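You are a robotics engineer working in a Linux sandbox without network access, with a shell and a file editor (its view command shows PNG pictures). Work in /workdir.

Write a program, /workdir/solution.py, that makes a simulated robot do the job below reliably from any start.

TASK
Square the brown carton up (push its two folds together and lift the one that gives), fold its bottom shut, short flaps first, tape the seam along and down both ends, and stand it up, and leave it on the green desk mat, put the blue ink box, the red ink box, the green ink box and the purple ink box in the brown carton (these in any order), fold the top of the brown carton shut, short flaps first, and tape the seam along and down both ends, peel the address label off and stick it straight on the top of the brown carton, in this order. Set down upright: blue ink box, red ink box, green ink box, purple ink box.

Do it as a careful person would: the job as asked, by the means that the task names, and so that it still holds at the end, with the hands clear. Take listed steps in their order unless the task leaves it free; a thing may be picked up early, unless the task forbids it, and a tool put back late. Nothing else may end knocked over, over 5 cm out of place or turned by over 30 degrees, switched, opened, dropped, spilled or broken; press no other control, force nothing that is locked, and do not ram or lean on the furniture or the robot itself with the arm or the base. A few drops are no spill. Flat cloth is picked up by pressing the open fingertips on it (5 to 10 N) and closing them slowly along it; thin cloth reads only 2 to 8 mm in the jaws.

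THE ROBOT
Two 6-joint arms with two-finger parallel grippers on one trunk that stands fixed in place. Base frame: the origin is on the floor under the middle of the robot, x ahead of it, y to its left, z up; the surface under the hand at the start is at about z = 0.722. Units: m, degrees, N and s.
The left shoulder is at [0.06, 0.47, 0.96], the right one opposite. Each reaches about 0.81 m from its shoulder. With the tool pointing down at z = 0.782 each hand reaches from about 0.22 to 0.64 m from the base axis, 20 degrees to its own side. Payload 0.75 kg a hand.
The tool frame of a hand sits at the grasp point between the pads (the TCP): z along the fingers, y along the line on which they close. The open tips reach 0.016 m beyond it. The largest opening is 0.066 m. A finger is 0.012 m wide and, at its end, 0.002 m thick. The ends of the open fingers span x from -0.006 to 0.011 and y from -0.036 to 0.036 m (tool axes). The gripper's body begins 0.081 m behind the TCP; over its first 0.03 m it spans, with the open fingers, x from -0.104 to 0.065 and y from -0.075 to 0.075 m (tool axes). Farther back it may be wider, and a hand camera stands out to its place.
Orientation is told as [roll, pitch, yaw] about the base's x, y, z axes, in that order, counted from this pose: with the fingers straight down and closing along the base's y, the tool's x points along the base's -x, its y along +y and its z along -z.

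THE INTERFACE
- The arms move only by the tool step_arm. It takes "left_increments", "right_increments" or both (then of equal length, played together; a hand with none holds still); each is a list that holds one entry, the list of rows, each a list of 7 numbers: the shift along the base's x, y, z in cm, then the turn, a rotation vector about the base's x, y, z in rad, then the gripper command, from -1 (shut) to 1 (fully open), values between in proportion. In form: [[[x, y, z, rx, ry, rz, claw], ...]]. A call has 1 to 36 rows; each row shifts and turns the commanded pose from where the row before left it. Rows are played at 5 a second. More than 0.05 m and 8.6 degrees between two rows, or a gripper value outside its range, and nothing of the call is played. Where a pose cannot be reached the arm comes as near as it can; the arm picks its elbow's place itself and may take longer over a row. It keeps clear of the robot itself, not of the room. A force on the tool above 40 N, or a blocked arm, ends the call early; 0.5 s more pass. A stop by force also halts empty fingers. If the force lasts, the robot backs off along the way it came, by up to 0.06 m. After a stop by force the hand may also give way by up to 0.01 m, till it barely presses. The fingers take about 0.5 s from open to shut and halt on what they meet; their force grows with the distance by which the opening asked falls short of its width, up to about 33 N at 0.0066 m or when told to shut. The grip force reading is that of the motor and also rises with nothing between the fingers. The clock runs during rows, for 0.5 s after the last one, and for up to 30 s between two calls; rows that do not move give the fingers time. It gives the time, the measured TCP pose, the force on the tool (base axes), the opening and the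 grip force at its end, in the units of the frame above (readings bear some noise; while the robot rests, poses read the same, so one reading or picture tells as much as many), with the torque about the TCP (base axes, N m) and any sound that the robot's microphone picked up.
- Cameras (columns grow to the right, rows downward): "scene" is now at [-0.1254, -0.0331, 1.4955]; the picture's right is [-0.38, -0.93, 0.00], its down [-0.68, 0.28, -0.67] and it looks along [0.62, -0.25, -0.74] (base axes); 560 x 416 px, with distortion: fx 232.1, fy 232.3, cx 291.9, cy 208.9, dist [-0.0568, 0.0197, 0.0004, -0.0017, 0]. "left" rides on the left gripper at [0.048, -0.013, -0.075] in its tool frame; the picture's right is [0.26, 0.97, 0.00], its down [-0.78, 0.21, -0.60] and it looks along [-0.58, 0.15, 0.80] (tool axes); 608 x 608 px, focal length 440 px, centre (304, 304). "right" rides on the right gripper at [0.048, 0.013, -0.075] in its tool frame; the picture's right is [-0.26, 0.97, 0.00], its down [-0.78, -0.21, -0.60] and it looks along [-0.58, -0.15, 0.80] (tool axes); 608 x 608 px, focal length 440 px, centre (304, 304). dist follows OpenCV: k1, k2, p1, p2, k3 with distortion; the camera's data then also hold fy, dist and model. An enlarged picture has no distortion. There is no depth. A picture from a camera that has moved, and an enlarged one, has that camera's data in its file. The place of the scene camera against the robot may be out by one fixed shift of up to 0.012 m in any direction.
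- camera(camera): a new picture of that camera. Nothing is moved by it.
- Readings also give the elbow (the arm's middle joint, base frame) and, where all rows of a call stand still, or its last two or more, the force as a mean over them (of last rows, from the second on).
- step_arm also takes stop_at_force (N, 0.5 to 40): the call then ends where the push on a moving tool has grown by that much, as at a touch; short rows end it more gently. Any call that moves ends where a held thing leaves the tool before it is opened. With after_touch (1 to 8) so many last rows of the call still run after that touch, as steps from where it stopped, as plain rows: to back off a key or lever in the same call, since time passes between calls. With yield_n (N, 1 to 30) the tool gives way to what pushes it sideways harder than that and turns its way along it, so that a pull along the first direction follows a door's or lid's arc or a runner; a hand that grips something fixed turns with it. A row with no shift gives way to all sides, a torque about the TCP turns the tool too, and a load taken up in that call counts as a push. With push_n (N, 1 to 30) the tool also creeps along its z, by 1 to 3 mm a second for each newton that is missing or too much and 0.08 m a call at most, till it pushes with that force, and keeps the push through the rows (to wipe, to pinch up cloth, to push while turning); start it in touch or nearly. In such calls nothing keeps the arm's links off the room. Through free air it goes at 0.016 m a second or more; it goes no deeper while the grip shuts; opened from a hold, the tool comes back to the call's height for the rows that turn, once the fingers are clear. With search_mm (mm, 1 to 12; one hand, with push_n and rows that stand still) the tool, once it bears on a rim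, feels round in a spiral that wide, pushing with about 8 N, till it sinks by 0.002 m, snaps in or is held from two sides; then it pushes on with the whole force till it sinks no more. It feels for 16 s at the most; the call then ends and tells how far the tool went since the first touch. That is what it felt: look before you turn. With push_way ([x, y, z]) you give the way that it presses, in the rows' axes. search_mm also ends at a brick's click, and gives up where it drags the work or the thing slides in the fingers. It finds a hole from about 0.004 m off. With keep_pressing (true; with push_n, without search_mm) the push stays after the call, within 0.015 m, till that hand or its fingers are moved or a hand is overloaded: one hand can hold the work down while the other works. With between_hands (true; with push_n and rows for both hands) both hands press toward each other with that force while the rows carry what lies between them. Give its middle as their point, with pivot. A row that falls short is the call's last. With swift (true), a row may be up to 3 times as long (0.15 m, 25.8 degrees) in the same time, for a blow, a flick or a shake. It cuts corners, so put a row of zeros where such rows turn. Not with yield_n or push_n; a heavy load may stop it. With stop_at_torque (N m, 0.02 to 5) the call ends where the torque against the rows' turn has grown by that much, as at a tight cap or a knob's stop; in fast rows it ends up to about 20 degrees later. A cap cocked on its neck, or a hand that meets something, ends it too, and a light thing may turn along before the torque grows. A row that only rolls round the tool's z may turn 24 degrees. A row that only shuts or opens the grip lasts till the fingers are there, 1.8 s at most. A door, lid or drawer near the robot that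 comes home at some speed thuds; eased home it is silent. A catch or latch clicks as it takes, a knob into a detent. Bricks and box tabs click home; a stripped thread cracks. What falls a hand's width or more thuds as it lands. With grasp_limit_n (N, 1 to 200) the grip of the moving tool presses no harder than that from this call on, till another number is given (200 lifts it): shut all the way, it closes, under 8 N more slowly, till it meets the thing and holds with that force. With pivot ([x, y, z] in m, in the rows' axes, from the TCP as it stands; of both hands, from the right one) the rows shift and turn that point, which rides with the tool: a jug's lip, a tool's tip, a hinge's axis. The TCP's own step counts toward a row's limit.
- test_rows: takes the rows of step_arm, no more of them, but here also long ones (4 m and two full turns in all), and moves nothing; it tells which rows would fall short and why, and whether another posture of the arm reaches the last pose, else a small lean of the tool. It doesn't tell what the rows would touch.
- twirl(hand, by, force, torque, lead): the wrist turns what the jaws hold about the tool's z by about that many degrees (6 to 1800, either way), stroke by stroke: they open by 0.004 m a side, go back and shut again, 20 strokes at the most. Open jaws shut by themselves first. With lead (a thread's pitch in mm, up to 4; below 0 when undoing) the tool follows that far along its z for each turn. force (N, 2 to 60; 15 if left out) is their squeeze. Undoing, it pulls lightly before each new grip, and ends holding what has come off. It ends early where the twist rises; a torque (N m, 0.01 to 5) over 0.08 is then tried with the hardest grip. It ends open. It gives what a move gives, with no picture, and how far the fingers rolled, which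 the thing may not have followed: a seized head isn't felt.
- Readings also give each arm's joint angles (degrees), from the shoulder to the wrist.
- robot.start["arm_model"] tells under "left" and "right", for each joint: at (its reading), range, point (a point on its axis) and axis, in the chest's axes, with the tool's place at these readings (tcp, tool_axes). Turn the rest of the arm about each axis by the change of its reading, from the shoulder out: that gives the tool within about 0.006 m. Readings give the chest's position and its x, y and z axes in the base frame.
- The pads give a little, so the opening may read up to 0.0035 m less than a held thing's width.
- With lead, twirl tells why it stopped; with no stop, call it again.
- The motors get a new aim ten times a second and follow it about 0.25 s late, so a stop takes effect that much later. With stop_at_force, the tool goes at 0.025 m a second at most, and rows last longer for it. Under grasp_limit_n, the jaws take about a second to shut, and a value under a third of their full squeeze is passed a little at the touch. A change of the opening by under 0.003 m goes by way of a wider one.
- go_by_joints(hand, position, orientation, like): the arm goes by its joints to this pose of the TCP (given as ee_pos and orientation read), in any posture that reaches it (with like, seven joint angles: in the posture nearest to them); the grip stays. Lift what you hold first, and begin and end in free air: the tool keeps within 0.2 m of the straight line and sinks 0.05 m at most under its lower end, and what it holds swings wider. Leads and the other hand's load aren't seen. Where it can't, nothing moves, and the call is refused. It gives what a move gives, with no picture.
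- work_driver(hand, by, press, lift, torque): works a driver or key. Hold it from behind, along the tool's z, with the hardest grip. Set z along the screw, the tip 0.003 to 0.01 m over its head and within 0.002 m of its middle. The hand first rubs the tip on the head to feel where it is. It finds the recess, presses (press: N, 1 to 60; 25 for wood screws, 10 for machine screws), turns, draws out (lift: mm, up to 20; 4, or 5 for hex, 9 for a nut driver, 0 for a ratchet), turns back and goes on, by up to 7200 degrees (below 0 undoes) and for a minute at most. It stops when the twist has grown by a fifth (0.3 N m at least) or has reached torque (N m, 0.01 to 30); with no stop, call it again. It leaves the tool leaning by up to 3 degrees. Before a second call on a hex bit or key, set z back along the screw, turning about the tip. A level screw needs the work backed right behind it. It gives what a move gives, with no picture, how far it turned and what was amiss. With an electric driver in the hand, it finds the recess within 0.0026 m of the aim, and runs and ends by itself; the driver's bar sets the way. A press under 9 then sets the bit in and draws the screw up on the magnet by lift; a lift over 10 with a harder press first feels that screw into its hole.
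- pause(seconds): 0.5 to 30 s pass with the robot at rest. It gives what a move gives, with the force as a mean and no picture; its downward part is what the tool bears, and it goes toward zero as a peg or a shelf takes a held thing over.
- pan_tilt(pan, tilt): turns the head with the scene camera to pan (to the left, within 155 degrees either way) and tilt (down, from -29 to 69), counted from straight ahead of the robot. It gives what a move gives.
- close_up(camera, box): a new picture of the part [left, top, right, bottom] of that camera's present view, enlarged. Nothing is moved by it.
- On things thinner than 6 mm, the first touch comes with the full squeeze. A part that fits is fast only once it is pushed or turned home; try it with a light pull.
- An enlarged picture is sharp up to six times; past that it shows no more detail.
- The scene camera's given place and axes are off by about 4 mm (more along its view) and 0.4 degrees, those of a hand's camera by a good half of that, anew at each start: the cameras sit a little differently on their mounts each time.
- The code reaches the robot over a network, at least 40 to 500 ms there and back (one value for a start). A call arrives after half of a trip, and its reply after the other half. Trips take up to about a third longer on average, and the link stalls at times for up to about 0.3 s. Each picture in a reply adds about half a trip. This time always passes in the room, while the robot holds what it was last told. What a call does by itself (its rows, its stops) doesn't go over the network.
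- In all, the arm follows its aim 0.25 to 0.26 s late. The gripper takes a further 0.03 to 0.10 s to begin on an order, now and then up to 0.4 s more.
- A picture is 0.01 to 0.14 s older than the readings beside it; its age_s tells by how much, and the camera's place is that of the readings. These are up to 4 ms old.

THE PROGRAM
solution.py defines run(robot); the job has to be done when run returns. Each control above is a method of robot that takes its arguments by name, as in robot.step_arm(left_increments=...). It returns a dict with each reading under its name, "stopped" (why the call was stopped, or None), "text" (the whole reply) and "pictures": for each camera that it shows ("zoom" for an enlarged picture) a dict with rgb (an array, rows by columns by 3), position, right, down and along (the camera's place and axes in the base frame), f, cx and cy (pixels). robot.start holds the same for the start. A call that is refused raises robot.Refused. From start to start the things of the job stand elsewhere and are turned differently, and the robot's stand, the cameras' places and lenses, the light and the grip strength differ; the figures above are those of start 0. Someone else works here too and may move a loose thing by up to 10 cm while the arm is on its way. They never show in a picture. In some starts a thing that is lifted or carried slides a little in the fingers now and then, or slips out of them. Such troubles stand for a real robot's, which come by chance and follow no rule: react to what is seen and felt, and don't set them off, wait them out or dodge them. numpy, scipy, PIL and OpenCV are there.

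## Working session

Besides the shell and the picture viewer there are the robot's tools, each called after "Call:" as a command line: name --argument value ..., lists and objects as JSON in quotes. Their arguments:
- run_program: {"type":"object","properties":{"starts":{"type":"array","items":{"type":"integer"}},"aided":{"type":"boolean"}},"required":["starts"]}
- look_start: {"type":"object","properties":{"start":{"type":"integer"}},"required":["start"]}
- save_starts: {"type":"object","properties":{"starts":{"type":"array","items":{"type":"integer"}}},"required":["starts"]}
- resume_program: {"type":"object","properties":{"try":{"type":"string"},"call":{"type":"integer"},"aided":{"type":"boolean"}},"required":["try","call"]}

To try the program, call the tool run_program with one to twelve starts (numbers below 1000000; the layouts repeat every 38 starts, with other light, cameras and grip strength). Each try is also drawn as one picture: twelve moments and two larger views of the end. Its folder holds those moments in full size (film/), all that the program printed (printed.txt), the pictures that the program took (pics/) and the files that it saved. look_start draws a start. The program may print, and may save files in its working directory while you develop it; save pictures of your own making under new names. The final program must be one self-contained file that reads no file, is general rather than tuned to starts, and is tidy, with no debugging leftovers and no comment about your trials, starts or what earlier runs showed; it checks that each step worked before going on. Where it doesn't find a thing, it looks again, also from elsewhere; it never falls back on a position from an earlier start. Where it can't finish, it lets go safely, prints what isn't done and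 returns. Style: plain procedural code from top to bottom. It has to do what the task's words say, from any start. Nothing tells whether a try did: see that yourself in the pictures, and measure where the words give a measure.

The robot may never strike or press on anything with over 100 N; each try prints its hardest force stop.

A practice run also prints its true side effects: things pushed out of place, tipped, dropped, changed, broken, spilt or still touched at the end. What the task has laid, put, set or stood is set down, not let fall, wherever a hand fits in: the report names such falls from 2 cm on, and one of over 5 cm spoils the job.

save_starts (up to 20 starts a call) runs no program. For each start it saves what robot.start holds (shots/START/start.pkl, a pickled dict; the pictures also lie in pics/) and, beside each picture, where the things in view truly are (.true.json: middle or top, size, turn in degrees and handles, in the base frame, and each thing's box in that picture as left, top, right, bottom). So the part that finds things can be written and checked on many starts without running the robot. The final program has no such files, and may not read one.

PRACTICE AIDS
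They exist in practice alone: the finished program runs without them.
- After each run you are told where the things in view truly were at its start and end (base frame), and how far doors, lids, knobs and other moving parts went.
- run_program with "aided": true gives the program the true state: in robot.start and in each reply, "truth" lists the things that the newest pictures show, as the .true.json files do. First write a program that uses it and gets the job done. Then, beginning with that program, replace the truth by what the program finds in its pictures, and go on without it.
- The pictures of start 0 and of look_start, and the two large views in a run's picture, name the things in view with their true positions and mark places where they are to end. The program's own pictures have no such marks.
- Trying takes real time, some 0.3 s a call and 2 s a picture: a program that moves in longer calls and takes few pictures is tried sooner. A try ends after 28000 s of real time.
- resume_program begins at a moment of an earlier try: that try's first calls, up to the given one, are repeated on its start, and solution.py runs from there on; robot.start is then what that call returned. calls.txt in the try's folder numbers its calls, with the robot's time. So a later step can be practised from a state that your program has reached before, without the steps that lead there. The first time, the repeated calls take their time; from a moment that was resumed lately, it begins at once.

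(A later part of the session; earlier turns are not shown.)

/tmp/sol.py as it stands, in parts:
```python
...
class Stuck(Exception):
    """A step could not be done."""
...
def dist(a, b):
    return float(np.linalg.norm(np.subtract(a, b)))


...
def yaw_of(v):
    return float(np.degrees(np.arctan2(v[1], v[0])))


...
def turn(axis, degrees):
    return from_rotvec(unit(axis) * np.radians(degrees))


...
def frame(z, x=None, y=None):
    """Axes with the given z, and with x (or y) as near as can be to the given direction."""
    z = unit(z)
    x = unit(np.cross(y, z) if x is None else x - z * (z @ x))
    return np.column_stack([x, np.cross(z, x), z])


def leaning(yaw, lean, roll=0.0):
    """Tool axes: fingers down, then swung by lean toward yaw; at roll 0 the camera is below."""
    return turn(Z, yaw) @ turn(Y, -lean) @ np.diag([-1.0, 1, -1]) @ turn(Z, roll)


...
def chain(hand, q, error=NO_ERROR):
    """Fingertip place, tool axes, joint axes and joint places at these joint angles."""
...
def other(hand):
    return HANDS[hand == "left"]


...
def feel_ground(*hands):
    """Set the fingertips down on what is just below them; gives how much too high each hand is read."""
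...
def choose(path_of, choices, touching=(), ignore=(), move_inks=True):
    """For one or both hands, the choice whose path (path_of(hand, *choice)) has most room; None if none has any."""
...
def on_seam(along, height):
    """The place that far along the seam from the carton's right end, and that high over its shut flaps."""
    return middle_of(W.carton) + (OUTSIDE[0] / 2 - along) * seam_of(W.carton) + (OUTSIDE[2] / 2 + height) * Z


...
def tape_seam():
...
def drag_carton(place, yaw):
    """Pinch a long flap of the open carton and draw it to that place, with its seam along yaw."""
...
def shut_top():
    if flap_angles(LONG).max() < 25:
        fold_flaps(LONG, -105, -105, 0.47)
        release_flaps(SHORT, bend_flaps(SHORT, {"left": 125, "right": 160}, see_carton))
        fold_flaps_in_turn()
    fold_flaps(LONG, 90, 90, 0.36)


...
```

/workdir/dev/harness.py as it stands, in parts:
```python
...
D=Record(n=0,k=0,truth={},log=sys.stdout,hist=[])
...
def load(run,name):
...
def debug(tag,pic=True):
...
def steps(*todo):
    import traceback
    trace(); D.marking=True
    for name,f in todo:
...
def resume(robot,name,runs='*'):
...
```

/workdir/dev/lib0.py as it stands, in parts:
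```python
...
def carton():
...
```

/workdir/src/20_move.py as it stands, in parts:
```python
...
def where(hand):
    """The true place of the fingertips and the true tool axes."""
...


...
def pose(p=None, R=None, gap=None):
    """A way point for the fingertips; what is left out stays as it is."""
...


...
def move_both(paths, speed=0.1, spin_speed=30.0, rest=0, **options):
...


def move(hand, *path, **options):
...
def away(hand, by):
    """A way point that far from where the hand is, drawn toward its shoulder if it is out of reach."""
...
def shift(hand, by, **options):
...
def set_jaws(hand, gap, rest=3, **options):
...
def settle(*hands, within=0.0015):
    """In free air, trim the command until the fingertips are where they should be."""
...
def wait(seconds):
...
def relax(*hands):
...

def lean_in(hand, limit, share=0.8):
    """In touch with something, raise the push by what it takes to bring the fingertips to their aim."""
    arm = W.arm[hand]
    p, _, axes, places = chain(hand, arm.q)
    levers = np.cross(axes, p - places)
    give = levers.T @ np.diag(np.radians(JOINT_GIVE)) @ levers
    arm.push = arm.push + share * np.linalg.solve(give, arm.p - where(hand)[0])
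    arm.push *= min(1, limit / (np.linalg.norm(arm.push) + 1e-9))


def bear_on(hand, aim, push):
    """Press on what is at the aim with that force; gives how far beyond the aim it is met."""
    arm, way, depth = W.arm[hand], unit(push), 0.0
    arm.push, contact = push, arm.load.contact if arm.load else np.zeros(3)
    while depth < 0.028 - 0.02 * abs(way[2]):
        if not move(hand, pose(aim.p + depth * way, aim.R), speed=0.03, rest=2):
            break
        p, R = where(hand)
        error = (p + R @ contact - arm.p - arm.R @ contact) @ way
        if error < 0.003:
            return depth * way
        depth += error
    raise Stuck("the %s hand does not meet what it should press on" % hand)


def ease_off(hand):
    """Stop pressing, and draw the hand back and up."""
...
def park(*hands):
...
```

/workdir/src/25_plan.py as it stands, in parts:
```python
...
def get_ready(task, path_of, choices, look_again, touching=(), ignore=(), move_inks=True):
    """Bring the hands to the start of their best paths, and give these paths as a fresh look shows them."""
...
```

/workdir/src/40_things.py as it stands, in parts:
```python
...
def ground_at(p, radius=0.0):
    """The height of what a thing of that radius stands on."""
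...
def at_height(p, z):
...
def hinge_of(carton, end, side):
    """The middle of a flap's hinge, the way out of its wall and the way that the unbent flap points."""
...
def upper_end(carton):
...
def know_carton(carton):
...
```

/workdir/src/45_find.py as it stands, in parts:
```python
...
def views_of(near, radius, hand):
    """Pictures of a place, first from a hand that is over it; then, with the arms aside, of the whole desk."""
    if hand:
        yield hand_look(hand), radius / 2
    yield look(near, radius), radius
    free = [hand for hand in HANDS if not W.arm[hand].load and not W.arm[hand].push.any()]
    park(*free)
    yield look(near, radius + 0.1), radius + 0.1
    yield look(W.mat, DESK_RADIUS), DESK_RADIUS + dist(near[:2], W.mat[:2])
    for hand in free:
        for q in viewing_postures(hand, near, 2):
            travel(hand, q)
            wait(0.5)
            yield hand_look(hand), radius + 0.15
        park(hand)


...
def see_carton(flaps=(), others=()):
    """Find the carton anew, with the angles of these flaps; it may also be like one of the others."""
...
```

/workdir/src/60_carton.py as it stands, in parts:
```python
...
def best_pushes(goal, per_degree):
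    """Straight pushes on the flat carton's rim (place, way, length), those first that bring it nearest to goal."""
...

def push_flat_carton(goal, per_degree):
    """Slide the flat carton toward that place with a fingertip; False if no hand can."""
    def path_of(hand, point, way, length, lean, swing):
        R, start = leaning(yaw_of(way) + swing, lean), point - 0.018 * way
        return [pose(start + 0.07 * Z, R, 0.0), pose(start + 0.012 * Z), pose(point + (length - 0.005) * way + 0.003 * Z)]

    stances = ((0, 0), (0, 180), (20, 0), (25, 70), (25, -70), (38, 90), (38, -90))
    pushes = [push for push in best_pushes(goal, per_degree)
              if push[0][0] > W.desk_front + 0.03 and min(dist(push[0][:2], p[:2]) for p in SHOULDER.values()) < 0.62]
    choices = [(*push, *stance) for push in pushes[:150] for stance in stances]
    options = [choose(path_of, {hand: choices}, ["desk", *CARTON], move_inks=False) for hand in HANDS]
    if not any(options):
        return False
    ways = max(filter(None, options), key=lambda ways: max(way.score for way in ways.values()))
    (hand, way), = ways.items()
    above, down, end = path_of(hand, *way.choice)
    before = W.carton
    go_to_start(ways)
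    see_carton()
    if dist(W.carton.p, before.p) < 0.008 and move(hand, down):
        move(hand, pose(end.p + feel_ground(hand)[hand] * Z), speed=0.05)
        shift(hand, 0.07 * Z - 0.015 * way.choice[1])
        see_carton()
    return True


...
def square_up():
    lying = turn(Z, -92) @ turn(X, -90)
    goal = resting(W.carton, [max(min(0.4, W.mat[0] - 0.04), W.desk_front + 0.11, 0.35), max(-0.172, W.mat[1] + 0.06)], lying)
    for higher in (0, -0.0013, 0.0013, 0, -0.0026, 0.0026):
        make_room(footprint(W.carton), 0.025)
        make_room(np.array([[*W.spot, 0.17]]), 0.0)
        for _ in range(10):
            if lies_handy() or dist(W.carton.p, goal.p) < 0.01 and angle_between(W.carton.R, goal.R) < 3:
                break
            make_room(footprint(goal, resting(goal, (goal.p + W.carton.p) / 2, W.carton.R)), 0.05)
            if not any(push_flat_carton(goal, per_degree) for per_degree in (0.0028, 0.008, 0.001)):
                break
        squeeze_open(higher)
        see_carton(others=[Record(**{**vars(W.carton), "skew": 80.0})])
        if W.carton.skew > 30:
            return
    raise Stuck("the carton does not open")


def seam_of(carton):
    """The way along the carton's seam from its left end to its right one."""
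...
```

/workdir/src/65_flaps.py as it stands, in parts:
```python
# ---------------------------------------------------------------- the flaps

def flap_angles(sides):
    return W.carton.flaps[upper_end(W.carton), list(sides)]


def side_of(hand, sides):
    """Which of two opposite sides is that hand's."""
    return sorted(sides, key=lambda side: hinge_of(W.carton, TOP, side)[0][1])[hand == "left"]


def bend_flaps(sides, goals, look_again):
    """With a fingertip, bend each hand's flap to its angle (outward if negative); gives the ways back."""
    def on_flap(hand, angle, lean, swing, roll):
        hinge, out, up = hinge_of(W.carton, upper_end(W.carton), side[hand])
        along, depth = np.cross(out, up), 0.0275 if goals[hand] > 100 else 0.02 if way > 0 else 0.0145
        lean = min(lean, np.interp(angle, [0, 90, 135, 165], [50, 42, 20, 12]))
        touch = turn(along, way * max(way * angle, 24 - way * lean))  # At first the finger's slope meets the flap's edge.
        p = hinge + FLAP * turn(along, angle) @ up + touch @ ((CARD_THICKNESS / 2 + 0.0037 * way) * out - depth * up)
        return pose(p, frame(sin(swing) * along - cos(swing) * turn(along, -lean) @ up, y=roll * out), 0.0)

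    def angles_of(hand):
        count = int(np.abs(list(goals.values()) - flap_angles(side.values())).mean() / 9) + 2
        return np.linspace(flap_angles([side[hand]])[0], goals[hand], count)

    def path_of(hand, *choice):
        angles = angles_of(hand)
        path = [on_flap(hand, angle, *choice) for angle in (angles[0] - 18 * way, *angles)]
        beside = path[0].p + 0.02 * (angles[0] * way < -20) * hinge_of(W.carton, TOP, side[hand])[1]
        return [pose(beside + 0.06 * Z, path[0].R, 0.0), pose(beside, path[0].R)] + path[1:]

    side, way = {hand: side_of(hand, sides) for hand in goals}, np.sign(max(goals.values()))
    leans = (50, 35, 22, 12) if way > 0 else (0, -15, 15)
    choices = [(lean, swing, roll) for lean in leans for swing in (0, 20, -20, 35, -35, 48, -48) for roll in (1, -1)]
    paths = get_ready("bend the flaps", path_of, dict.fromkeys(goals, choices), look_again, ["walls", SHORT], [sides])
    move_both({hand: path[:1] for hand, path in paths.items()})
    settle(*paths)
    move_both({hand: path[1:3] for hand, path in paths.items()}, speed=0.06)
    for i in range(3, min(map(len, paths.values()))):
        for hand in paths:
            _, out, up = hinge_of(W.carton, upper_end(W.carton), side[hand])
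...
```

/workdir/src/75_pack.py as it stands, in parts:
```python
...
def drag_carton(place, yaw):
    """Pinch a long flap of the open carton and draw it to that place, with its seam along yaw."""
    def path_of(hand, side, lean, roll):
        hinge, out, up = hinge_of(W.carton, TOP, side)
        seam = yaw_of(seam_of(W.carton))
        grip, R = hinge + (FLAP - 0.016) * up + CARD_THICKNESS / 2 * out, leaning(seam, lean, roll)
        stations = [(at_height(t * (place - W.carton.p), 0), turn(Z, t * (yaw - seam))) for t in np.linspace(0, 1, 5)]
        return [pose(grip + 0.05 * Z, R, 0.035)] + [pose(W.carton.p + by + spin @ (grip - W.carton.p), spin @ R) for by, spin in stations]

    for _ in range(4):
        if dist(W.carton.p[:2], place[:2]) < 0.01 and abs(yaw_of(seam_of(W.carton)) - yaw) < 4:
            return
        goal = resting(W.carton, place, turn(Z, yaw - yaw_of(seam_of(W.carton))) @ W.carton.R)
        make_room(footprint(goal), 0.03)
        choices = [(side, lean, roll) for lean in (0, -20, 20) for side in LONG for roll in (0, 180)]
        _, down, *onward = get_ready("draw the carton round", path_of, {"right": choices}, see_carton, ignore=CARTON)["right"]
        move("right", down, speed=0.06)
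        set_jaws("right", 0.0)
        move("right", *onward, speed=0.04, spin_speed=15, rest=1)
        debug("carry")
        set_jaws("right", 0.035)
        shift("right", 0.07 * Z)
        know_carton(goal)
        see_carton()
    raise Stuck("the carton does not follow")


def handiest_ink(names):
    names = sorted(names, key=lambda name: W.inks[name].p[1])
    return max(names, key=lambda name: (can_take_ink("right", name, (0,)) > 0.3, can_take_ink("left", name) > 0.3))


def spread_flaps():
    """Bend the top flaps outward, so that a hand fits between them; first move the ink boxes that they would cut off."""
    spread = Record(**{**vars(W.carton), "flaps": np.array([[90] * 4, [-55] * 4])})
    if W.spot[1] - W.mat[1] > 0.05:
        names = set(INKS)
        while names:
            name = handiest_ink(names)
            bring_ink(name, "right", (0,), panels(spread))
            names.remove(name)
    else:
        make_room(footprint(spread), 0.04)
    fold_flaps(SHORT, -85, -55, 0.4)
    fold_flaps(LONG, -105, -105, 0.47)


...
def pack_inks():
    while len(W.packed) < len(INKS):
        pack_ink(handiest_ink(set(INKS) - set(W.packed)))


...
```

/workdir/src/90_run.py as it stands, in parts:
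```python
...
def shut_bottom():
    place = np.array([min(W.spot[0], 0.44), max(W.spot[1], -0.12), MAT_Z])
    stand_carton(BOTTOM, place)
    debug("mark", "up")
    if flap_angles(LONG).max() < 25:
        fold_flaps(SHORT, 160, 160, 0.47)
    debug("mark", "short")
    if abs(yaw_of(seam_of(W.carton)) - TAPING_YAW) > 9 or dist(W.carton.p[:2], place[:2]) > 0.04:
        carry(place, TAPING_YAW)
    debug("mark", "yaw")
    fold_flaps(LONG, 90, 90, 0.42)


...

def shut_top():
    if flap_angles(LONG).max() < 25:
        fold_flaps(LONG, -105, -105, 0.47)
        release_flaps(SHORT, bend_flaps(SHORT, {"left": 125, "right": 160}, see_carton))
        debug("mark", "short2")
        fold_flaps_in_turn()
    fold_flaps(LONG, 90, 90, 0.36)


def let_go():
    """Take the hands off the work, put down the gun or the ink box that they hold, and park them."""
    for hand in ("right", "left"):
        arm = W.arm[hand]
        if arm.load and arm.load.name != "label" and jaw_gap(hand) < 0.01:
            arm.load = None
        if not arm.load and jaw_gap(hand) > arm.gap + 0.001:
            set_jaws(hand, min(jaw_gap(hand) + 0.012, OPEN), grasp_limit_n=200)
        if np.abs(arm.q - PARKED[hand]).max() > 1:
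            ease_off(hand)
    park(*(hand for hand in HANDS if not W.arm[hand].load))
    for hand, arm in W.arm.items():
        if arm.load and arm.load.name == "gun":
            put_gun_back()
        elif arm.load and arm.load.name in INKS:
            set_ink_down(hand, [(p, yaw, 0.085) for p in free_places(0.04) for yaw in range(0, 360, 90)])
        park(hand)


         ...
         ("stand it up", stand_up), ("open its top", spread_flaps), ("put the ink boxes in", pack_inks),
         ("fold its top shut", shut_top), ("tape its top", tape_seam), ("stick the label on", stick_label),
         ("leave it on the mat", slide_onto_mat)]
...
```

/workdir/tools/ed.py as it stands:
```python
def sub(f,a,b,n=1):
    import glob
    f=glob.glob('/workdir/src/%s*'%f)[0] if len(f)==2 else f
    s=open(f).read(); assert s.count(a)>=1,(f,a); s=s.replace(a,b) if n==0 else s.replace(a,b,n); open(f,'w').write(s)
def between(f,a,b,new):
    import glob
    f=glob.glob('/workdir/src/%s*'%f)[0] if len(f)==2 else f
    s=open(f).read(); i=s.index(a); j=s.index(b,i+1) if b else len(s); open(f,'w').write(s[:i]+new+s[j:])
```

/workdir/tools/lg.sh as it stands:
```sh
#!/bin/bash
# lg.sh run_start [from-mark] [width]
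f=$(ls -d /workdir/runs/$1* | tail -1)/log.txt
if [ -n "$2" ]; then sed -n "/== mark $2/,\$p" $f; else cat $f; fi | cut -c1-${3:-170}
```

```bash
cd /workdir && PYTHONPATH=tools python3 - <<'E'
from ed import *
between('20','def lean_in(','def bear_on(','''def give_of(hand):
    """The matrix that turns a force on the fingertips into how far the soft joints let them go."""
    p, _, axes, places = chain(hand, W.arm[hand].q)
    levers = np.cross(axes, p - places)
    return levers.T @ np.diag(np.radians(JOINT_GIVE)) @ levers


def lean_in(hand, limit, share=0.8):
    """In touch with something, raise the push by what it takes to bring the fingertips to their aim."""
    arm = W.arm[hand]
    arm.push = arm.push + share * np.linalg.solve(give_of(hand), arm.p - where(hand)[0])
    arm.push *= min(1, limit / (np.linalg.norm(arm.push) + 1e-9))


def push_along(hand, way, limit):
    """Turn the push that way, and raise it by what it takes to bring the fingertips as far as their aim."""
    arm = W.arm[hand]
    missing = way @ (arm.p - where(hand)[0]) / (way @ give_of(hand) @ way)
    arm.push = np.clip(np.linalg.norm(arm.push) + 0.8 * missing, 0, limit) * way


''')
open('src/65_flaps.py','w').write('''# ---------------------------------------------------------------- the flaps

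BRACING = 20  # Pushed only this far, and near its hinge, a flap stays stiff and keeps the carton from sliding.


def flap_angles(sides):
    return W.carton.flaps[upper_end(W.carton), list(sides)]


def side_of(hand, sides):
    """Which of two opposite sides is that hand's."""
    return sorted(sides, key=lambda side: hinge_of(W.carton, TOP, side)[0][1])[hand == "left"]


def flap_angle(hand, sides):
    return flap_angles([side_of(hand, sides)])[0]


def bend_flaps(sides, goals, look_again=lambda: None):
    """With a fingertip, bend each hand's flap to its angle (outward if negative); gives the ways back."""
    def on_flap(hand, angle, lean, swing, roll):
        hinge, out, up = hinge_of(W.carton, upper_end(W.carton), side[hand])
        depth = 0.045 if goals[hand] == BRACING else 0.0275 if goals[hand] > 100 else 0.02 if way > 0 else 0.0145
        along, lean = np.cross(out, up), min(lean, np.interp(angle, [0, 90, 135, 165], [50, 42, 20, 12]))
        touch = turn(along, way * max(way * angle, 24 - way * lean))  # At first the finger's slope meets the flap's edge.
        p = hinge + FLAP * turn(along, angle) @ up + touch @ ((CARD_THICKNESS / 2 + 0.0037 * way) * out - depth * up)
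        return pose(p, frame(sin(swing) * along - cos(swing) * turn(along, -lean) @ up, y=roll * out), 0.0)

    def first_angle(hand):
        angle = flap_angle(hand, sides)
        return min(angle, 0) if way > 0 and angle < 36 else angle  # A nearly upright flap is hard to measure.

    def angles_of(hand):
        first, last = min(way * first_angle(each) for each in goals), max(way * goal for goal in goals.values())
        return way * np.clip(np.linspace(first, last, int((last - first) / 9) + 2), way * first_angle(hand), way * goals[hand])

    def path_of(hand, *choice):
        angles = angles_of(hand)
        path = [on_flap(hand, angle, *choice) for angle in (angles[0] - 18 * way, *angles)]
        beside = path[0].p + 0.02 * (angles[0] * way < -20) * hinge_of(W.carton, TOP, side[hand])[1]
        return [pose(beside + 0.06 * Z, path[0].R, 0.0), pose(beside, path[0].R)] + path[1:]

    side, way = {hand: side_of(hand, sides) for hand in goals}, np.sign(max(goals.values()))
    leans = (50, 35, 22, 12) if way > 0 else (0, -15, 15)
    choices = [(lean, swing, roll) for lean in leans for swing in (0, 20, -20, 35, -35, 48, -48) for roll in (1, -1)]
    paths = get_ready("bend the flaps", path_of, dict.fromkeys(goals, choices), look_again, ["walls", SHORT], [sides])
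    move_both({hand: path[:1] for hand, path in paths.items()})
    settle(*paths)
    move_both({hand: path[1:3] for hand, path in paths.items()}, speed=0.06)
    for i in range(3, min(map(len, paths.values()))):
        normals = {}
        for hand in paths:
            _, out, up = hinge_of(W.carton, upper_end(W.carton), side[hand])
            normals[hand] = -way * turn(np.cross(out, up), angles_of(hand)[i - 3]) @ out
        for _ in range(2):
            for hand in paths:
                push_along(hand, normals[hand], 15 if sides == LONG else 9)
            went = move_both({hand: path[i:i + 1] for hand, path in paths.items()}, speed=0.04)
            behind = {hand: path[i].p - where(hand)[0] for hand, path in paths.items()}
            debug("flaps", False)
            if not went or max(map(np.linalg.norm, behind.values())) > 0.04:
                relax(*paths)
                move_both({hand: [away(hand, 0.08 * Z)] for hand in paths}, speed=0.06)
                raise Stuck("the flaps do not give")
            if max(behind[hand] @ normals[hand] for hand in paths) < 0.008:
                break
    move_both({hand: [pose()] for hand in paths})
    debug("flaps")
    ways_back = {hand: [aim for aim, angle in zip(path[2:], angles_of(hand)) if angle / goals[hand] > 0.42][::-1]
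                 for hand, path in paths.items()}
    W.carton.flaps[upper_end(W.carton), list(side.values())] = [-8 if goal == BRACING else 0.58 * goal for goal in goals.values()]
    know_carton(W.carton)
    return ways_back


def release_flaps(sides, ways_back):
    """Give the creases time to set, then follow the flaps as they spring back."""
    wait(15)
    relax(*ways_back)
    move_both(ways_back, speed=0.05)
    outward = 0.02 * np.sign(flap_angles(sides).max())
    move_both({hand: [away(hand, outward * hinge_of(W.carton, TOP, side_of(hand, sides))[1] + 0.08 * Z)] for hand in ways_back})


def see_flaps(sides):
    """See how far two flaps have sprung back, and that the carton has kept its place."""
    before = W.carton.p
    if sides == SHORT:
        park("left")
    see_carton(sides)
    if dist(W.carton.p, before) > 0.04:
        raise Stuck("the carton has slid away")


def fold_flaps(sides, goals, least):
    """Bend the left and the right one of two flaps to these angles, until they keep the least ones."""
    for _ in range(4):
        if all((flap_angle(hand, sides) - angle) * goals[0] >= 0 for hand, angle in zip(HANDS, least)):
            return
        release_flaps(sides, bend_flaps(sides, dict(zip(HANDS, goals)), see_carton))
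        see_flaps(sides)
    raise Stuck("the carton's flaps spring back")


def pin_short_flap():
    """Lay the left fingers on the left short flap and on its hinge, which holds both the flap and the carton down."""
    def path_of(hand, swing, lean, roll):
        seam = seam_of(W.carton)
        R, p = leaning(yaw_of(seam) - swing, lean, roll), on_seam(0.188, 0) + 0.018 * np.cross(Z, seam)
        return [pose(p + 0.06 * Z, R, 0.0), pose(p + 0.025 * Z), pose(p)]

    choices = [(swing, lean, roll) for roll in (0, 180) for lean in (62, 65) for swing in (20, 10, 28)]
    _, near, down = get_ready("hold the flap", path_of, {"left": choices}, see_carton, ["walls"], [SHORT])["left"]
    move("left", near)
    settle("left")
    move("left", down, speed=0.04)
    W.arm["left"].push = -28 * Z
    move("left", down, rest=2)
    debug("flaps")


def fold_in_turn(first, ways_back):
    """The first hand has shut its long flap; it holds the carton down by it while the other hand shuts the other."""
    W.arm[first].push = -26 * Z - 5 * hinge_of(W.carton, TOP, side_of(first, LONG))[1]
    move(first, pose(), rest=1)
    ease_off(other(first))
    release_flaps(LONG, ways_back | bend_flaps(LONG, {other(first): 90}))
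    see_flaps(LONG)


def fold_long_flaps(least):
    """Fold the long flaps; stiff ones in turn, as the carton slides toward the one that gives first."""
    if flap_angles(LONG).min() < least:
        first = "right" if flap_angle("right", LONG) >= least else "left"
        fold_in_turn(first, bend_flaps(LONG, {first: 90, other(first): BRACING}, see_carton))
    if flap_angles(LONG).min() < least:
        raise Stuck("the carton's flaps spring back")
''')
sub('75','''    fold_flaps(SHORT, -85, -55, 0.4)
    fold_flaps(LONG, -105, -105, 0.47)''','''    fold_flaps(SHORT, (-85, -55), (-34, -22))
    fold_flaps(LONG, (-105, -105), (-49, -49))''')
sub('90','fold_flaps(SHORT, 160, 160, 0.47)','fold_flaps(SHORT, (160, 160), (75, 75))')
sub('90','fold_flaps(LONG, 90, 90, 0.42)','fold_long_flaps(37)')
between('90','def shut_top','def let_go','''def shut_top():
    """The ink boxes keep the left short flap from being bent until it stays, so the left hand holds it down."""
    drag_carton(0.025, 9)
    if flap_angles(LONG).max() < 25:
        fold_flaps(LONG, (-105, -105), (-49, -49))
        fold_flaps(SHORT, (125, BRACING), (52, -90))
        debug("mark", "short2")
        pin_short_flap()
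        if flap_angle("right", SHORT) < 75:
            release_flaps(SHORT, bend_flaps(SHORT, {"right": 160}))
        fold_in_turn("right", bend_flaps(LONG, {"right": 90}))
    fold_long_flaps(32)


''')
E
grep -n "HANDS =" src/*.py; sed -n '/^def ease_off/,/^def /p' src/20_move.py; sed -n '/^def move_both/,/^def move(/p' src/20_move.py; sed -n '/^def get_ready/,$p' src/25_plan.py
```

```text
src/10_kin.py:12:HANDS = ("left", "right")
def ease_off(hand):
    """Stop pressing, and draw the hand back and up."""
    arm = W.arm[hand]
    back = -0.02 * unit(arm.push) if arm.push.any() else np.zeros(3)
    relax(hand)
    shift(hand, back, speed=0.05)
    shift(hand, 0.1 * Z if arm.load else 0.015 * Z - 0.05 * arm.R[:, 2])


def legs_of(corners):
def move_both(paths, speed=0.1, spin_speed=30.0, rest=0, **options):
    steps = straight_steps(paths, speed, spin_speed)
    if steps is None:
        raise Stuck("a place is out of reach")
    return play(steps, rest, **options)


def move(hand, *path, **options):
def get_ready(task, path_of, choices, look_again, touching=(), ignore=(), move_inks=True):
    """Bring the hands to the start of their best paths, and give these paths as a fresh look shows them."""
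    for _ in range(6):
        ways = choose(path_of, choices, touching, ignore, move_inks)
        if ways is None:
            raise Stuck("there is no room to " + task)
        swept = np.vstack([arm_balls(hand, *step) for hand, way in ways.items() for step in way.steps])
        if move_inks and make_room(swept, 0.004, touching):
            continue
        planned = {hand: path_of(hand, *way.choice)[0] for hand, way in ways.items()}
        go_to_start(ways)
        look_again()
        paths = {hand: path_of(hand, *way.choice) for hand, way in ways.items()}
        if all(dist(aim.p, paths[hand][0].p) < 0.012 and angle_between(aim.R, paths[hand][0].R) < 8
               for hand, aim in planned.items()):
            if any(dist(aim.p, W.arm[hand].p) > 0.012 for hand, aim in planned.items()):  # They made way for the look.
                go_to_start(ways)
            return paths
    raise Stuck("things keep moving before I can " + task)
```

```bash
cd /workdir && PYTHONPATH=tools python3 - <<'E'
from ed import *
sub('75','''        seam = yaw_of(seam_of(W.carton))
        grip, R = hinge + (FLAP - 0.016) * up + CARD_THICKNESS / 2 * out, leaning(seam, lean, roll)
''','''        seam, bent = yaw_of(seam_of(W.carton)), turn(np.cross(out, up), W.carton.flaps[TOP, side])
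        grip, R = hinge + bent @ ((FLAP - 0.016) * up + CARD_THICKNESS / 2 * out), bent @ leaning(seam, lean, roll)
''')
sub('75','''        return [pose(grip + 0.05 * Z, R, 0.035)] + [pose(W.carton.p + by + spin @ (grip - W.carton.p), spin @ R) for by, spin in stations]''',
'''        return ([pose(grip + 0.05 * bent @ up, R, 0.035)]
                + [pose(W.carton.p + by + spin @ (grip - W.carton.p), spin @ R) for by, spin in stations])''')
sub('75','''        choices = [(side, lean, roll) for lean in (0, -20, 20) for side in LONG for roll in (0, 180)]
        _, down, *onward = get_ready("draw the carton round", path_of, {"right": choices}, see_carton, ignore=CARTON)["right"]
        move("right", down, speed=0.06)
        set_jaws("right", 0.0)
        move("right", *onward, speed=0.04, spin_speed=15, rest=1)
        debug("carry")
        set_jaws("right", 0.035)
        shift("right", 0.07 * Z)
''','''        choices = [(side, lean, roll) for lean in (0, -20, 20, -35, 35) for side in LONG for roll in (0, 180)]
        hand = "right" if choose(path_of, {"right": choices}, ignore=CARTON) else "left"
        _, down, *onward = get_ready("draw the carton round", path_of, {hand: choices}, see_carton, ignore=CARTON)[hand]
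        move(hand, down, speed=0.06)
        set_jaws(hand, 0.0)
        move(hand, *onward, speed=0.04, spin_speed=15, rest=1)
        debug("carry")
        set_jaws(hand, 0.035)
        shift(hand, -0.07 * W.arm[hand].R[:, 2])
''')
sub('75','def handiest_ink','''def keep_at_spot():
    """Bring the upright carton back to the work spot if it has strayed."""
    p, askew = W.carton.p[:2], abs(yaw_of(seam_of(W.carton)) - TAPING_YAW)
    if dist(p, W.spot[:2]) > 0.028 or askew > 9 or dist(p, SHOULDER["right"][:2]) > 0.543:
        (carry if flap_angles(LONG).min() > 25 else drag_carton)(W.spot, TAPING_YAW)


def handiest_ink''')
sub('75','''    spread = Record(''','''    keep_at_spot()
    spread = Record(''')
sub('75','''    while len(W.packed) < len(INKS):
''','''    while len(W.packed) < len(INKS):
        keep_at_spot()
''')
sub('90','    drag_carton(0.025, 9)\n','    keep_at_spot()\n')
sub('90','def let_go','''def tape_top():
    shut_top()
    tape_seam()


def let_go''')
sub('90','("tape its top", tape_seam)','("tape its top", tape_top)')
sub('45','''    park(*free)
''','''    park(*free, *(hand for hand, arm in W.arm.items() if arm.load and arm.load.name == "label"))
''')
E
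awk '$1>=117 && $1<=137 || ($2>=117 && $2<=137 && /!!/)' runs/068_start105/log.txt | cut -c1-330; awk '$1>=103 && $1<=116 || ($2==110 && /!!/)' runs/068_start78/log.txt | cut -c1-250;  sed -n '/^def feel_ground/,/^def /p' src/20_move.py
```

```text
121 purple ink box 502 129 751 err -1 -1 0 y0 tilt0
121 choose path_to_folds None 0s
121 choose push_flat_carton None 0s
121 choose push_flat_carton r(618 -280 722,-718 696 0,0.09,25,-70) r1.00 0s
124 carton 512 -214 -119 err 3 0 0 y-0.1 t0 skew 2/2 flaps 0 0 0 0 / 0 0 0 0 (- - - -) q 98 2 1 x1
127 ground {'r': 4.3}
  !! 128 step_arm stopped in row 5 (right hand): the force on the tool passed its limit at 40 N (the readings are from after the stop); the commanded pose is now the measured one
130 carton 512 -214 -119 err 3 0 0 y-0.1 t0 skew 2/2 flaps 0 0 0 0 / 0 0 0 0 (- - - -) q 98 2 1 x1
130 choose path_to_folds None 0s
130 choose push_flat_carton None 0s
130 choose push_flat_carton r(618 -281 722,-717 697 0,0.09,25,-70) r1.00 0s
133 carton 512 -213 -119 err 3 0 0 y-0.1 t0 skew 2/2 flaps 0 0 0 0 / 0 0 0 0 (- - - -) q 98 2 1 x1
136 ground {'r': 4.3}
  !! 137 step_arm stopped in row 5 (right hand): the force on the tool passed its limit at 40 N (the readings are from after the stop); the commanded pose is now the measured one
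105 carton 417 -51 -93 err 2 -1 0 y-0.5 t0 skew 2/2 flaps 0 0 0 0 / - 0 0 1 (- 0 0 -) q 98 1 1 x1
108 ground {'l': 0.7}
  !! 110 step_arm stopped in row 4 (left hand): the force on the tool passed its limit at 40 N (the readings are from after the stop); the commanded pose is now the measured one
111 carton 418 -58 -93 err 2 0 0 y-0.1 t0 skew 2/2 flaps 0 0 0 0 / - 0 0 0 (- 0 0 -) q 93 1 1 x1
111 choose path_to_folds l(45,90,0) r0.45 r(30,90,0) r1.00 0s
111 choose push_flat_carton l(440 44 722,-549 -836 0,0.03,25,70) r0.96 0s
111 choose push_flat_carton r(409 46 722,202 -979 0,0.015,38,90) r1.00 0s
114 carton 418 -59 -94 err 1 -1 0 y-0.4 t0 skew 2/2 flaps 0 0 0 0 / - 0 0 0 (- 0 0 -) q 99 1 1 x1
def feel_ground(*hands):
    """Set the fingertips down on what is just below them; gives how much too high each hand is read."""
    ground, paths = {}, {}
    for hand in hands:
        arm = W.arm[hand]
        tip, corner = to_lower_tip(arm.R, arm.gap), min(-0.006 * arm.R[2, 0], 0.009 * arm.R[2, 0])
        arm.push, ground[hand] = -4 * Z, ground_at(arm.p + tip, 0.003) - tip[2]
        paths[hand] = [pose(at_height(arm.p, ground[hand] - corner))]
    move_both(paths, speed=0.03, rest=2)
    felt = {hand: where(hand)[0][2] for hand in hands}
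    relax(*hands)
    move_both({hand: [pose(at_height(W.arm[hand].p, felt[hand] + 0.001))] for hand in hands})
    return {hand: felt[hand] - ground[hand] for hand in hands}


def give_of(hand):
```

```bash
cd /workdir && grep -E "^ *(125|126|127|128|129)[ :]" runs/068_start105/calls.txt | cut -c1-400; grep "choose push_flat" runs/068_start78/log.txt | head -4 | cut -c1-100; grep -B4 "TROUBLE 211" runs/068_start105/log.txt | cut -c1-250; python3 tools/mont.py 3 420 runs/068_start105/s*_124_.png runs/068_start105/s*_130_.png runs/068_start78/s*_111_.png; sed -n '/^def play/,/^def move_both/p' src/20_move.py | head -60; sed -n '/^def rate/,/^def get_ready/p' src/25_plan.py | head -5
```

```text
125 235.3 s step_arm
126 236.8 s step_arm
127 237.8 s step_arm
128 239.5 s step_arm
129 241.0 s step_arm
93 choose push_flat_carton None 0s
93 choose push_flat_carton r(595 -172 722,-965 262 0,0.06,38,-90) r1.00 0s
102 choose push_flat_carton l(436 50 722,-538 -843 0,0.03,0,0) r0.99 0s
102 choose push_flat_carton r(405 52 722,216 -976 0,0.015,38,90) r1.00 0s
211 carton 511 -213 -119 err 3 -1 0 y-0.2 t0 skew 2/2 flaps 0 0 0 0 / 0 0 0 0 (- - - -) q 98 2 1 x1
211 choose path_to_folds None 0s
   why l (45,-90,0)reach (45,90,0)reach (41,-90,0)reach (41,90,0)reach (49,-90,0)reach (49,90,0)reach (49,-90,12)reach (49,90,12)reach
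   why r (30,90,0)wrist2.1 (30,-90,0)wrist2.1 (25,90,0)wrist1.7 (25,-90,0)wrist1.7 (36,90,0)wrist2.2 (36,-90,0)wrist2.2 (30,90,-15)wrist1.5 (30,-90,-15)wrist1.5 (25,90,-15)wrist1.0 (25,-90,-15)wrist1.1 (36,90,-15)wrist1.0 (36,-90,-15)wrist1.0 (30,90,
TROUBLE 211 Stuck('there is no room to square the carton') ['square_up:141', 'squeeze_open:83', 'get_ready:84']
def play(steps, rest=0, **options):
    """Play lists of (joint angles, gap) for one or both hands; False if the robot stopped."""
    count = max(map(len, steps.values())) + rest
    for first in range(0, count, 36):
        span = range(first, min(first + 36, count))
        rows = {hand + "_increments": [[row_to(hand, *path[min(i, len(path) - 1)]) for i in span]]
                for hand, path in steps.items()}
        if note(W.robot.step_arm(**rows, **options))["stopped"]:
            for hand in steps:
                adopt_measured(hand)
            if "left the tool" in W.reading["text"]:
                raise Stuck("something has slipped out of the fingers")
            return False
    return True


def pose(p=None, R=None, gap=None):
    """A way point for the fingertips; what is left out stays as it is."""
    return Record(p=p, R=R, gap=gap)


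def straight_steps(paths, speed, spin_speed, start=None):
    """Joint steps along straight lines through the way points; None if they cannot be reached."""
    now = start or {hand: W.arm[hand] for hand in paths}
    now = {hand: Record(p=a.p, R=a.R, gap=a.gap, q=a.q) for hand, a in now.items()}
    steps = {hand: [] for hand in paths}
    for i in range(max(map(len, paths.values()))):
        ends, seconds = {}, 0.0
        for hand, path in paths.items():
            a, b = now[hand], path[min(i, len(path) - 1)]
            b = pose(*(old if new is None else new for old, new in zip((a.p, a.R, a.gap), (b.p, b.R, b.gap))))
            seconds = max(seconds, dist(a.p, b.p) / speed, angle_between(a.R, b.R) / spin_speed)
            ends[hand] = b
        count = max(1, int(np.ceil(5 * seconds - 0.01)))
        for hand, b in ends.items():
            a = now[hand]
            b.q, spin = a.q, to_rotvec(b.R @ a.R.T)
            for t in np.arange(1, count + 1) / count:
                b.q = posture_near(hand, a.p + t * (b.p - a.p), from_rotvec(t * spin) @ a.R, b.q)
                if joint_room(b.q) < 0:
                    return None
                steps[hand].append((b.q, a.gap + t * (b.gap - a.gap)))
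        now = ends
    return steps


def move_both(paths, speed=0.1, spin_speed=30.0, rest=0, **options):
```

View /workdir/pics/m.png

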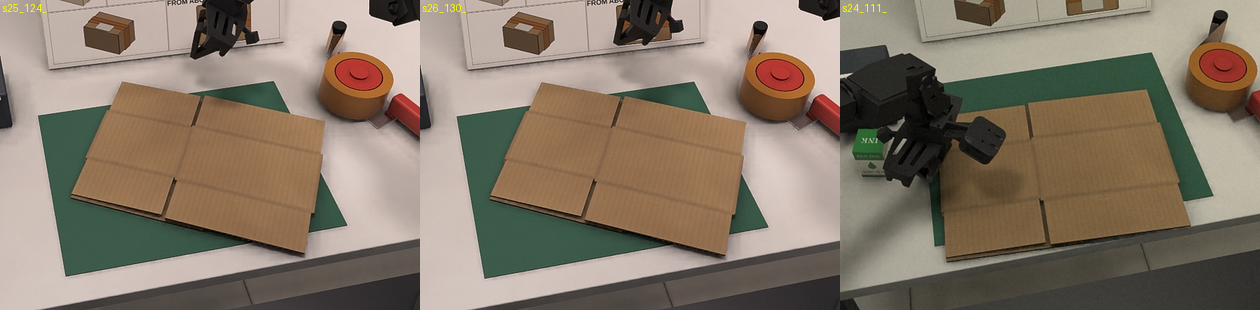

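```bash
cd /workdir && PYTHONPATH=tools python3 - <<'E'
from ed import *
sub('60','''def push_flat_carton(goal, per_degree):
    """Slide the flat carton toward that place with a fingertip; False if no hand can."""''','''def push_flat_carton(goal, per_degree, snags):
    """Slide the flat carton toward that place with a fingertip, but not from where it has snagged; False if no hand can."""''')
sub('60','''    pushes = [push for push in best_pushes(goal, per_degree)
              if push[0][0]''','''    pushes = [push for push in best_pushes(goal, per_degree) if all(dist(push[0], snag) > 0.04 for snag in snags)
              and push[0][0]''')
sub('60','''        move(hand, pose(end.p + feel_ground(hand)[hand] * Z), speed=0.05)
''','''        end = end.p + feel_ground(hand)[hand] * Z
        if not move(hand, pose(at_height(down.p, end[2] + MAT_Z - ground_at(down.p, -0.006))), pose(end), speed=0.05):
            snags.append(way.choice[0])
''')
sub('60','push_flat_carton(goal, per_degree) for','push_flat_carton(goal, per_degree, snags) for')
sub('60','''    lying = turn(Z, -92) @ turn(X, -90)
    goal''','''    lying, snags = turn(Z, -92) @ turn(X, -90), []
    goal''')
E
python3 tools/dry.py 0 2 25 | cut -c1-300
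cat > solution.py <<'E'
exec(open('/workdir/dev/harness.py').read())
def run(robot):
    P=resume(robot,'yaw','068*'); D.tags={'flaps'}; D.tries=1
    steps(('long',lambda:fold_long_flaps(37)))
E
cat > tools/fr.sh <<'E'
bash /workdir/tools/lg.sh $1 "$2" 200 | grep "flaps l e\|TROUB\|FAIL\|choose\| carton \|!!" | sed 's/ flaps l e//; s/ up / u/; s/ r e//' | cut -c1-125
E
```

```text
0 1597
2 1639
25 1749
```

Call:
resume_program --try "068_start77" --call 220 --aided true

```text
start 77: the program ran to its end; ended at 477 s after 47 calls; force stops 0; side effects: none; picture: runs/069_start77/film.png
truly, at the start (base frame, m): brown carton middle [0.382, -0.048, 0.724], turned -77.0 degrees; green desk mat top [0.42, -0.09, 0.722], turned -90.0 degrees; blue ink box middle [0.284, 0.14, 0.751], turned -52.0 degrees; brown carton inside top [0.334, -0.059, 0.795], turned -77.0 degrees; red ink box middle [0.299, 0.218, 0.751], turned -112.0 degrees; green ink box middle [0.453, 0.159, 0.751], turned -80.0 degrees; purple ink box middle [0.407, 0.258, 0.751], turned -25.0 degrees; address label middle [0.544, 0.219, 0.795], turned -78.0 degrees; brown carton left bottom flap middle [0.29, -0.039, 0.73], turned to 0.0 degrees (shut 90.0, open 0.0); brown carton front bottom flap middle [0.293, -0.069, 0.724], turned to 0.0 degrees (shut 90.0, open 0.0); brown carton left wall middle [0.375, -0.019, 0.73], turned to 2.0 degrees (shut 90.0, open 0.0); brown carton back bottom flap middle [0.325, -0.205, 0.733], turned to 0.0 degrees (shut 90.0, open 0.0); label feeder middle [0.583, 0.227, 0.757], turned -78.0 degrees; brown carton back wall middle [0.414, -0.184, 0.733], turned to 178.0 degrees (shut 90.0, open 0.0); brown carton left top flap middle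 [0.46, 0.001, 0.73], turned to 0.0 degrees (shut 90.0, open 0.0); brown carton front top flap middle [0.471, -0.027, 0.724], turned to 0.0 degrees (shut 90.0, open 0.0)
truly, at the end (base frame, m): brown carton middle [0.386, -0.156, 0.848], turned -32.0 degrees; blue ink box middle [0.262, 0.283, 0.751], turned -90.0 degrees; red ink box middle [0.299, 0.218, 0.751], turned -112.0 degrees; green ink box middle [0.453, 0.159, 0.751], turned -80.0 degrees; purple ink box middle [0.407, 0.258, 0.751], turned -25.0 degrees; address label middle [0.544, 0.219, 0.795], turned -78.0 degrees; brown carton back bottom flap middle [0.452, -0.062, 0.925], turned to 53.3 degrees (shut 90.0, open 0.0); brown carton front bottom flap middle [0.399, -0.134, 0.929], turned to 46.9 degrees (shut 90.0, open 0.0); brown carton left bottom flap middle [0.369, -0.063, 0.901], turned to 88.5 degrees (shut 90.0, open 0.0); brown carton right bottom flap middle [0.483, -0.13, 0.901], turned to 88.7 degrees (shut 90.0, open 0.0); brown carton back wall middle [0.467, -0.038, 0.848], turned to 92.8 degrees (shut 90.0, open 0.0); brown carton left wall middle [0.34, -0.043, 0.848], turned to 87.2 degrees (shut 90.0, open 0.0); brown carton right wall middle [0.513, -0.151, 0.848], turned to 87.2 degrees (shut 90.0, open 0.0); brown carton front top flap middle [0.385, -0.157, 0.757], turned to -1.1 degrees (shut 90.0, open 0.0); brown carton back top flap middle [0.466, -0.038, 0.757], turned to 1.7 degrees (shut 90.0, open 0.0); brown carton left top flap middle [0.34, -0.043, 0.761], turned to -0.0 degrees (shut 90.0, open 0.0)
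truly, parts that move: brown carton left bottom flap turns from 90 (shut) to 0 (open) degrees: 0 at the start, 0 to 142.8 on the way, 88.5 at the end; brown carton front bottom flap turns from 90 (shut) to 0 (open) degrees: 0 at the start, 0 to 80.6 on the way, 46.9 at the end; brown carton left wall turns from 90 (shut) to 0 (open) degrees: 2 at the start, 2 to 135 on the way, 87.2 at the end; brown carton back bottom flap turns from 90 (shut) to 0 (open) degrees: 0 at the start, 0 to 90.5 on the way, 53.3 at the end; brown carton back wall turns from 90 (shut) to 0 (open) degrees: 178 at the start, 45 to 178 on the way, 92.8 at the end; brown carton left top flap turns from 90 (shut) to 0 (open) degrees: 0 at the start, 0 to 0 on the way, -0 at the end; brown carton front top flap turns from 90 (shut) to 0 (open) degrees: 0 at the start, -1.5 to 3.2 on the way, -1.1 at the end; brown carton back top flap turns from 90 (shut) to 0 (open) degrees: 0 at the start, -0.4 to 3.3 on the way, 1.7 at the end
```

```bash
cd /workdir; bash tools/fr.sh 069
```

```text
220 choose bend_flaps l(50,20,1) r1.00 r(50,20,1) r1.00 0s
225 carton 407 -121 -32 err -1 0 -1 y1.6 t0 skew 88/89 flaps 93 0 96 0 / 87 0 86 0 (- 2 - -) q 87 3 0 x1
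229 6 5 -1 F -10 11 0 | 1 -2 -1 F -6 -4 2 | 408 -119 848 y-33 u0 0 -90 s87.5 87 0 86 1
230 12 9 0 F -9 12 0 | 2 -2 -1 F -7 -6 1 | 412 -118 848 y-33 u0 0 -90 s87.4 87 2 86 5
231 11 7 0 F -5 11 1 | 2 -2 -2 F -7 -8 2 | 412 -118 849 y-33 u0 0 -90 s87.4 87 2 86 8
232 15 10 1 F -7 17 2 | 2 -3 -1 F -9 -9 4 | 413 -118 848 y-34 u0 0 -90 s87.5 87 4 86 13
233 13 8 1 F -6 18 1 | 2 -2 -1 F -9 -9 2 | 413 -118 849 y-34 u0 0 -90 s87.6 87 5 86 17
234 7 5 -2 F -5 18 1 | 3 -3 -1 F -8 -9 4 | 413 -118 848 y-34 u0 0 -90 s88.6 87 6 86 37
235 6 3 -4 F -5 17 1 | 3 -2 -1 F -8 -10 2 | 413 -118 848 y-34 u0 0 -90 s88.8 88 6 86 50
236 -8 -5 -5 F -5 14 3 | 2 -1 -2 F -7 -7 2 | 410 -116 848 y-32 u0 0 -90 s88.3 89 5 88 69
237 -13 -8 -4 F -8 14 2 | 2 -1 -2 F -5 -5 1 | 410 -115 848 y-31 u0 0 -90 s88.0 89 4 88 76
238 -9 -6 -1 F -10 12 3 | 2 -1 -2 F -5 -4 1 | 410 -115 848 y-30 u0 0 -90 s87.2 89 4 88 78
239 -7 -5 2 F -10 12 4 | 3 -1 -1 F -5 -3 0 | 410 -114 848 y-31 u0 0 -90 s87.2 89 3 89 81
240 -5 -4 4 F -7 8 4 | 3 -1 -1 F -3 -1 0 | 411 -114 848 y-31 u0 0 -90 s87.2 90 2 89 86
241 -2 -4 6 F 0 0 6 | 3 -2 -2 F -2 -1 0 | 411 -115 848 y-31 u0 0 -90 s87.2 90 2 90 90
243 -2 -4 6 F 0 0 8 | 3 -2 -2 F -3 -2 0 | 411 -115 848 y-31 u0 0 -90 s87.2 90 2 90 90
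246 choose bend_flaps r(50,0,1) r1.00 0s
250 -12 -10 2 F -3 5 20 | 0 0 -1 F -5 -3 0 | 411 -114 848 y-31 u0 0 -90 s87.3 90 1 91 90
251 -12 -10 2 F -4 4 19 | 0 0 0 F -3 -4 0 | 411 -114 848 y-31 u0 0 -90 s87.3 90 1 91 90
252 -13 -10 2 F -3 7 21 | 0 0 1 F -6 -7 2 | 411 -114 848 y-31 u0 0 -90 s87.3 90 8 91 90
253 -11 -8 2 F -4 10 23 | 0 0 2 F -8 -10 4 | 412 -113 848 y-31 u0 0 -90 s87.3 90 15 91 90
254 -11 -9 2 F -4 9 22 | 1 1 3 F -8 -8 4 | 412 -112 848 y-31 u0 0 -90 s87.3 90 26 91 90
255 -11 -9 2 F -2 7 21 | 1 1 3 F -6 -7 6 | 412 -112 848 y-31 u0 0 -90 s87.3 90 35 91 90
256 -11 -9 2 F -4 8 20 | 1 3 3 F -4 -6 7 | 412 -112 848 y-31 u0 0 -90 s87.2 90 46 91 90
257 -11 -9 2 F -2 4 19 | 1 3 4 F -2 -4 7 | 412 -113 848 y-31 u0 0 -90 s87.2 90 55 91 90
258 -12 -10 3 F -3 3 19 | 1 3 1 F -1 -2 7 | 411 -114 848 y-31 u0 0 -90 s87.2 90 69 91 90
259 -12 -10 3 F -3 6 21 | 0 2 -1 F -4 -4 7 | 411 -114 848 y-31 u0 0 -90 s87.3 90 80 91 90
260 -11 -9 2 F -3 6 21 | 1 2 7 F -9 -7 16 | 412 -113 848 y-31 u0 0 -90 s87.3 91 80 91 90
262 -11 -9 2 F 0 5 22 | 1 2 6 F -9 -7 16 | 412 -112 848 y-31 u0 0 -90 s87.3 - 80 91 90
266 carton 426 -99 -31 err 2 -3 -1 y0.7 t0 skew 88/87 flaps 93 47 96 48 / 89 47 88 53 (- - - 2) q 92 3 1 x1
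```

```bash
cd /workdir && PYTHONPATH=tools python3 - <<'E'
from ed import *
sub('65','angles_of(hand)[i - 3]','angles_of(hand)[i - 2]')
sub('65','''    W.arm[first].push = -26 * Z - 5 * hinge_of(W.carton, TOP, side_of(first, LONG))[1]''','''    W.arm[first].push = -26 * Z''')
sub('65','else 0.02 if way > 0','else 0.023 if way > 0')
E
```

```text
(no output)
```

Call:
resume_program --try "068_start77" --call 220 --aided true

```text
start 77: the program ran to its end; ended at 480 s after 50 calls; force stops 0; side effects: none; picture: runs/070_start77/film.png
truly, at the start (base frame, m): brown carton middle [0.382, -0.048, 0.724], turned -77.0 degrees; green desk mat top [0.42, -0.09, 0.722], turned -90.0 degrees; blue ink box middle [0.284, 0.14, 0.751], turned -52.0 degrees; brown carton inside top [0.334, -0.059, 0.795], turned -77.0 degrees; red ink box middle [0.299, 0.218, 0.751], turned -112.0 degrees; green ink box middle [0.453, 0.159, 0.751], turned -80.0 degrees; purple ink box middle [0.407, 0.258, 0.751], turned -25.0 degrees; address label middle [0.544, 0.219, 0.795], turned -78.0 degrees; brown carton left bottom flap middle [0.29, -0.039, 0.73], turned to 0.0 degrees (shut 90.0, open 0.0); brown carton front bottom flap middle [0.293, -0.069, 0.724], turned to 0.0 degrees (shut 90.0, open 0.0); brown carton left wall middle [0.375, -0.019, 0.73], turned to 2.0 degrees (shut 90.0, open 0.0); brown carton back bottom flap middle [0.325, -0.205, 0.733], turned to 0.0 degrees (shut 90.0, open 0.0); label feeder middle [0.583, 0.227, 0.757], turned -78.0 degrees; brown carton back wall middle [0.414, -0.184, 0.733], turned to 178.0 degrees (shut 90.0, open 0.0); brown carton left top flap middle [0.46, 0.001, 0.73], turned to 0.0 degrees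 (shut 90.0, open 0.0); brown carton front top flap middle [0.471, -0.027, 0.724], turned to 0.0 degrees (shut 90.0, open 0.0)
truly, at the end (base frame, m): brown carton middle [0.375, -0.166, 0.848], turned -33.0 degrees; blue ink box middle [0.262, 0.283, 0.751], turned -90.0 degrees; brown carton inside top [0.414, -0.106, 0.898], turned -33.0 degrees; red ink box middle [0.299, 0.218, 0.751], turned -112.0 degrees; green ink box middle [0.453, 0.159, 0.751], turned -80.0 degrees; purple ink box middle [0.407, 0.258, 0.751], turned -25.0 degrees; address label middle [0.544, 0.219, 0.795], turned -78.0 degrees; brown carton back bottom flap middle [0.441, -0.072, 0.925], turned to 53.3 degrees (shut 90.0, open 0.0); brown carton front bottom flap middle [0.39, -0.142, 0.926], turned to 53.2 degrees (shut 90.0, open 0.0); brown carton left bottom flap middle [0.36, -0.072, 0.901], turned to 88.5 degrees (shut 90.0, open 0.0); brown carton right bottom flap middle [0.472, -0.142, 0.901], turned to 88.5 degrees (shut 90.0, open 0.0); brown carton back wall middle [0.457, -0.048, 0.848], turned to 92.1 degrees (shut 90.0, open 0.0); brown carton left wall middle [0.33, -0.051, 0.848], turned to 87.9 degrees (shut 90.0, open 0.0); brown carton right wall middle [0.501, -0.162, 0.848], turned to 87.9 degrees (shut 90.0, open 0.0); brown carton front top flap middle [0.374, -0.166, 0.757], turned to -0.8 degrees (shut 90.0, open 0.0); brown carton back top flap middle [0.456, -0.049, 0.757], turned to 2.0 degrees (shut 90.0, open 0.0)
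truly, parts that move: brown carton left bottom flap turns from 90 (shut) to 0 (open) degrees: 0 at the start, 0 to 91.4 on the way, 88.5 at the end; brown carton front bottom flap turns from 90 (shut) to 0 (open) degrees: 0 at the start, 0 to 90.4 on the way, 53.2 at the end; brown carton left wall turns from 90 (shut) to 0 (open) degrees: 2 at the start, 2 to 89.6 on the way, 87.9 at the end; brown carton back bottom flap turns from 90 (shut) to 0 (open) degrees: 0 at the start, 0 to 90.5 on the way, 53.3 at the end; brown carton back wall turns from 90 (shut) to 0 (open) degrees: 178 at the start, 90.5 to 178 on the way, 92.1 at the end; brown carton left top flap turns from 90 (shut) to 0 (open) degrees: 0 at the start, 0 to 0 on the way, -0 at the end; brown carton front top flap turns from 90 (shut) to 0 (open) degrees: 0 at the start, -9.9 to 1.5 on the way, -0.8 at the end; brown carton right wall turns from 90 (shut) to 0 (open) degrees: 89.2 at the start, 87.3 to 89.6 on the way, 87.9 at the end
```

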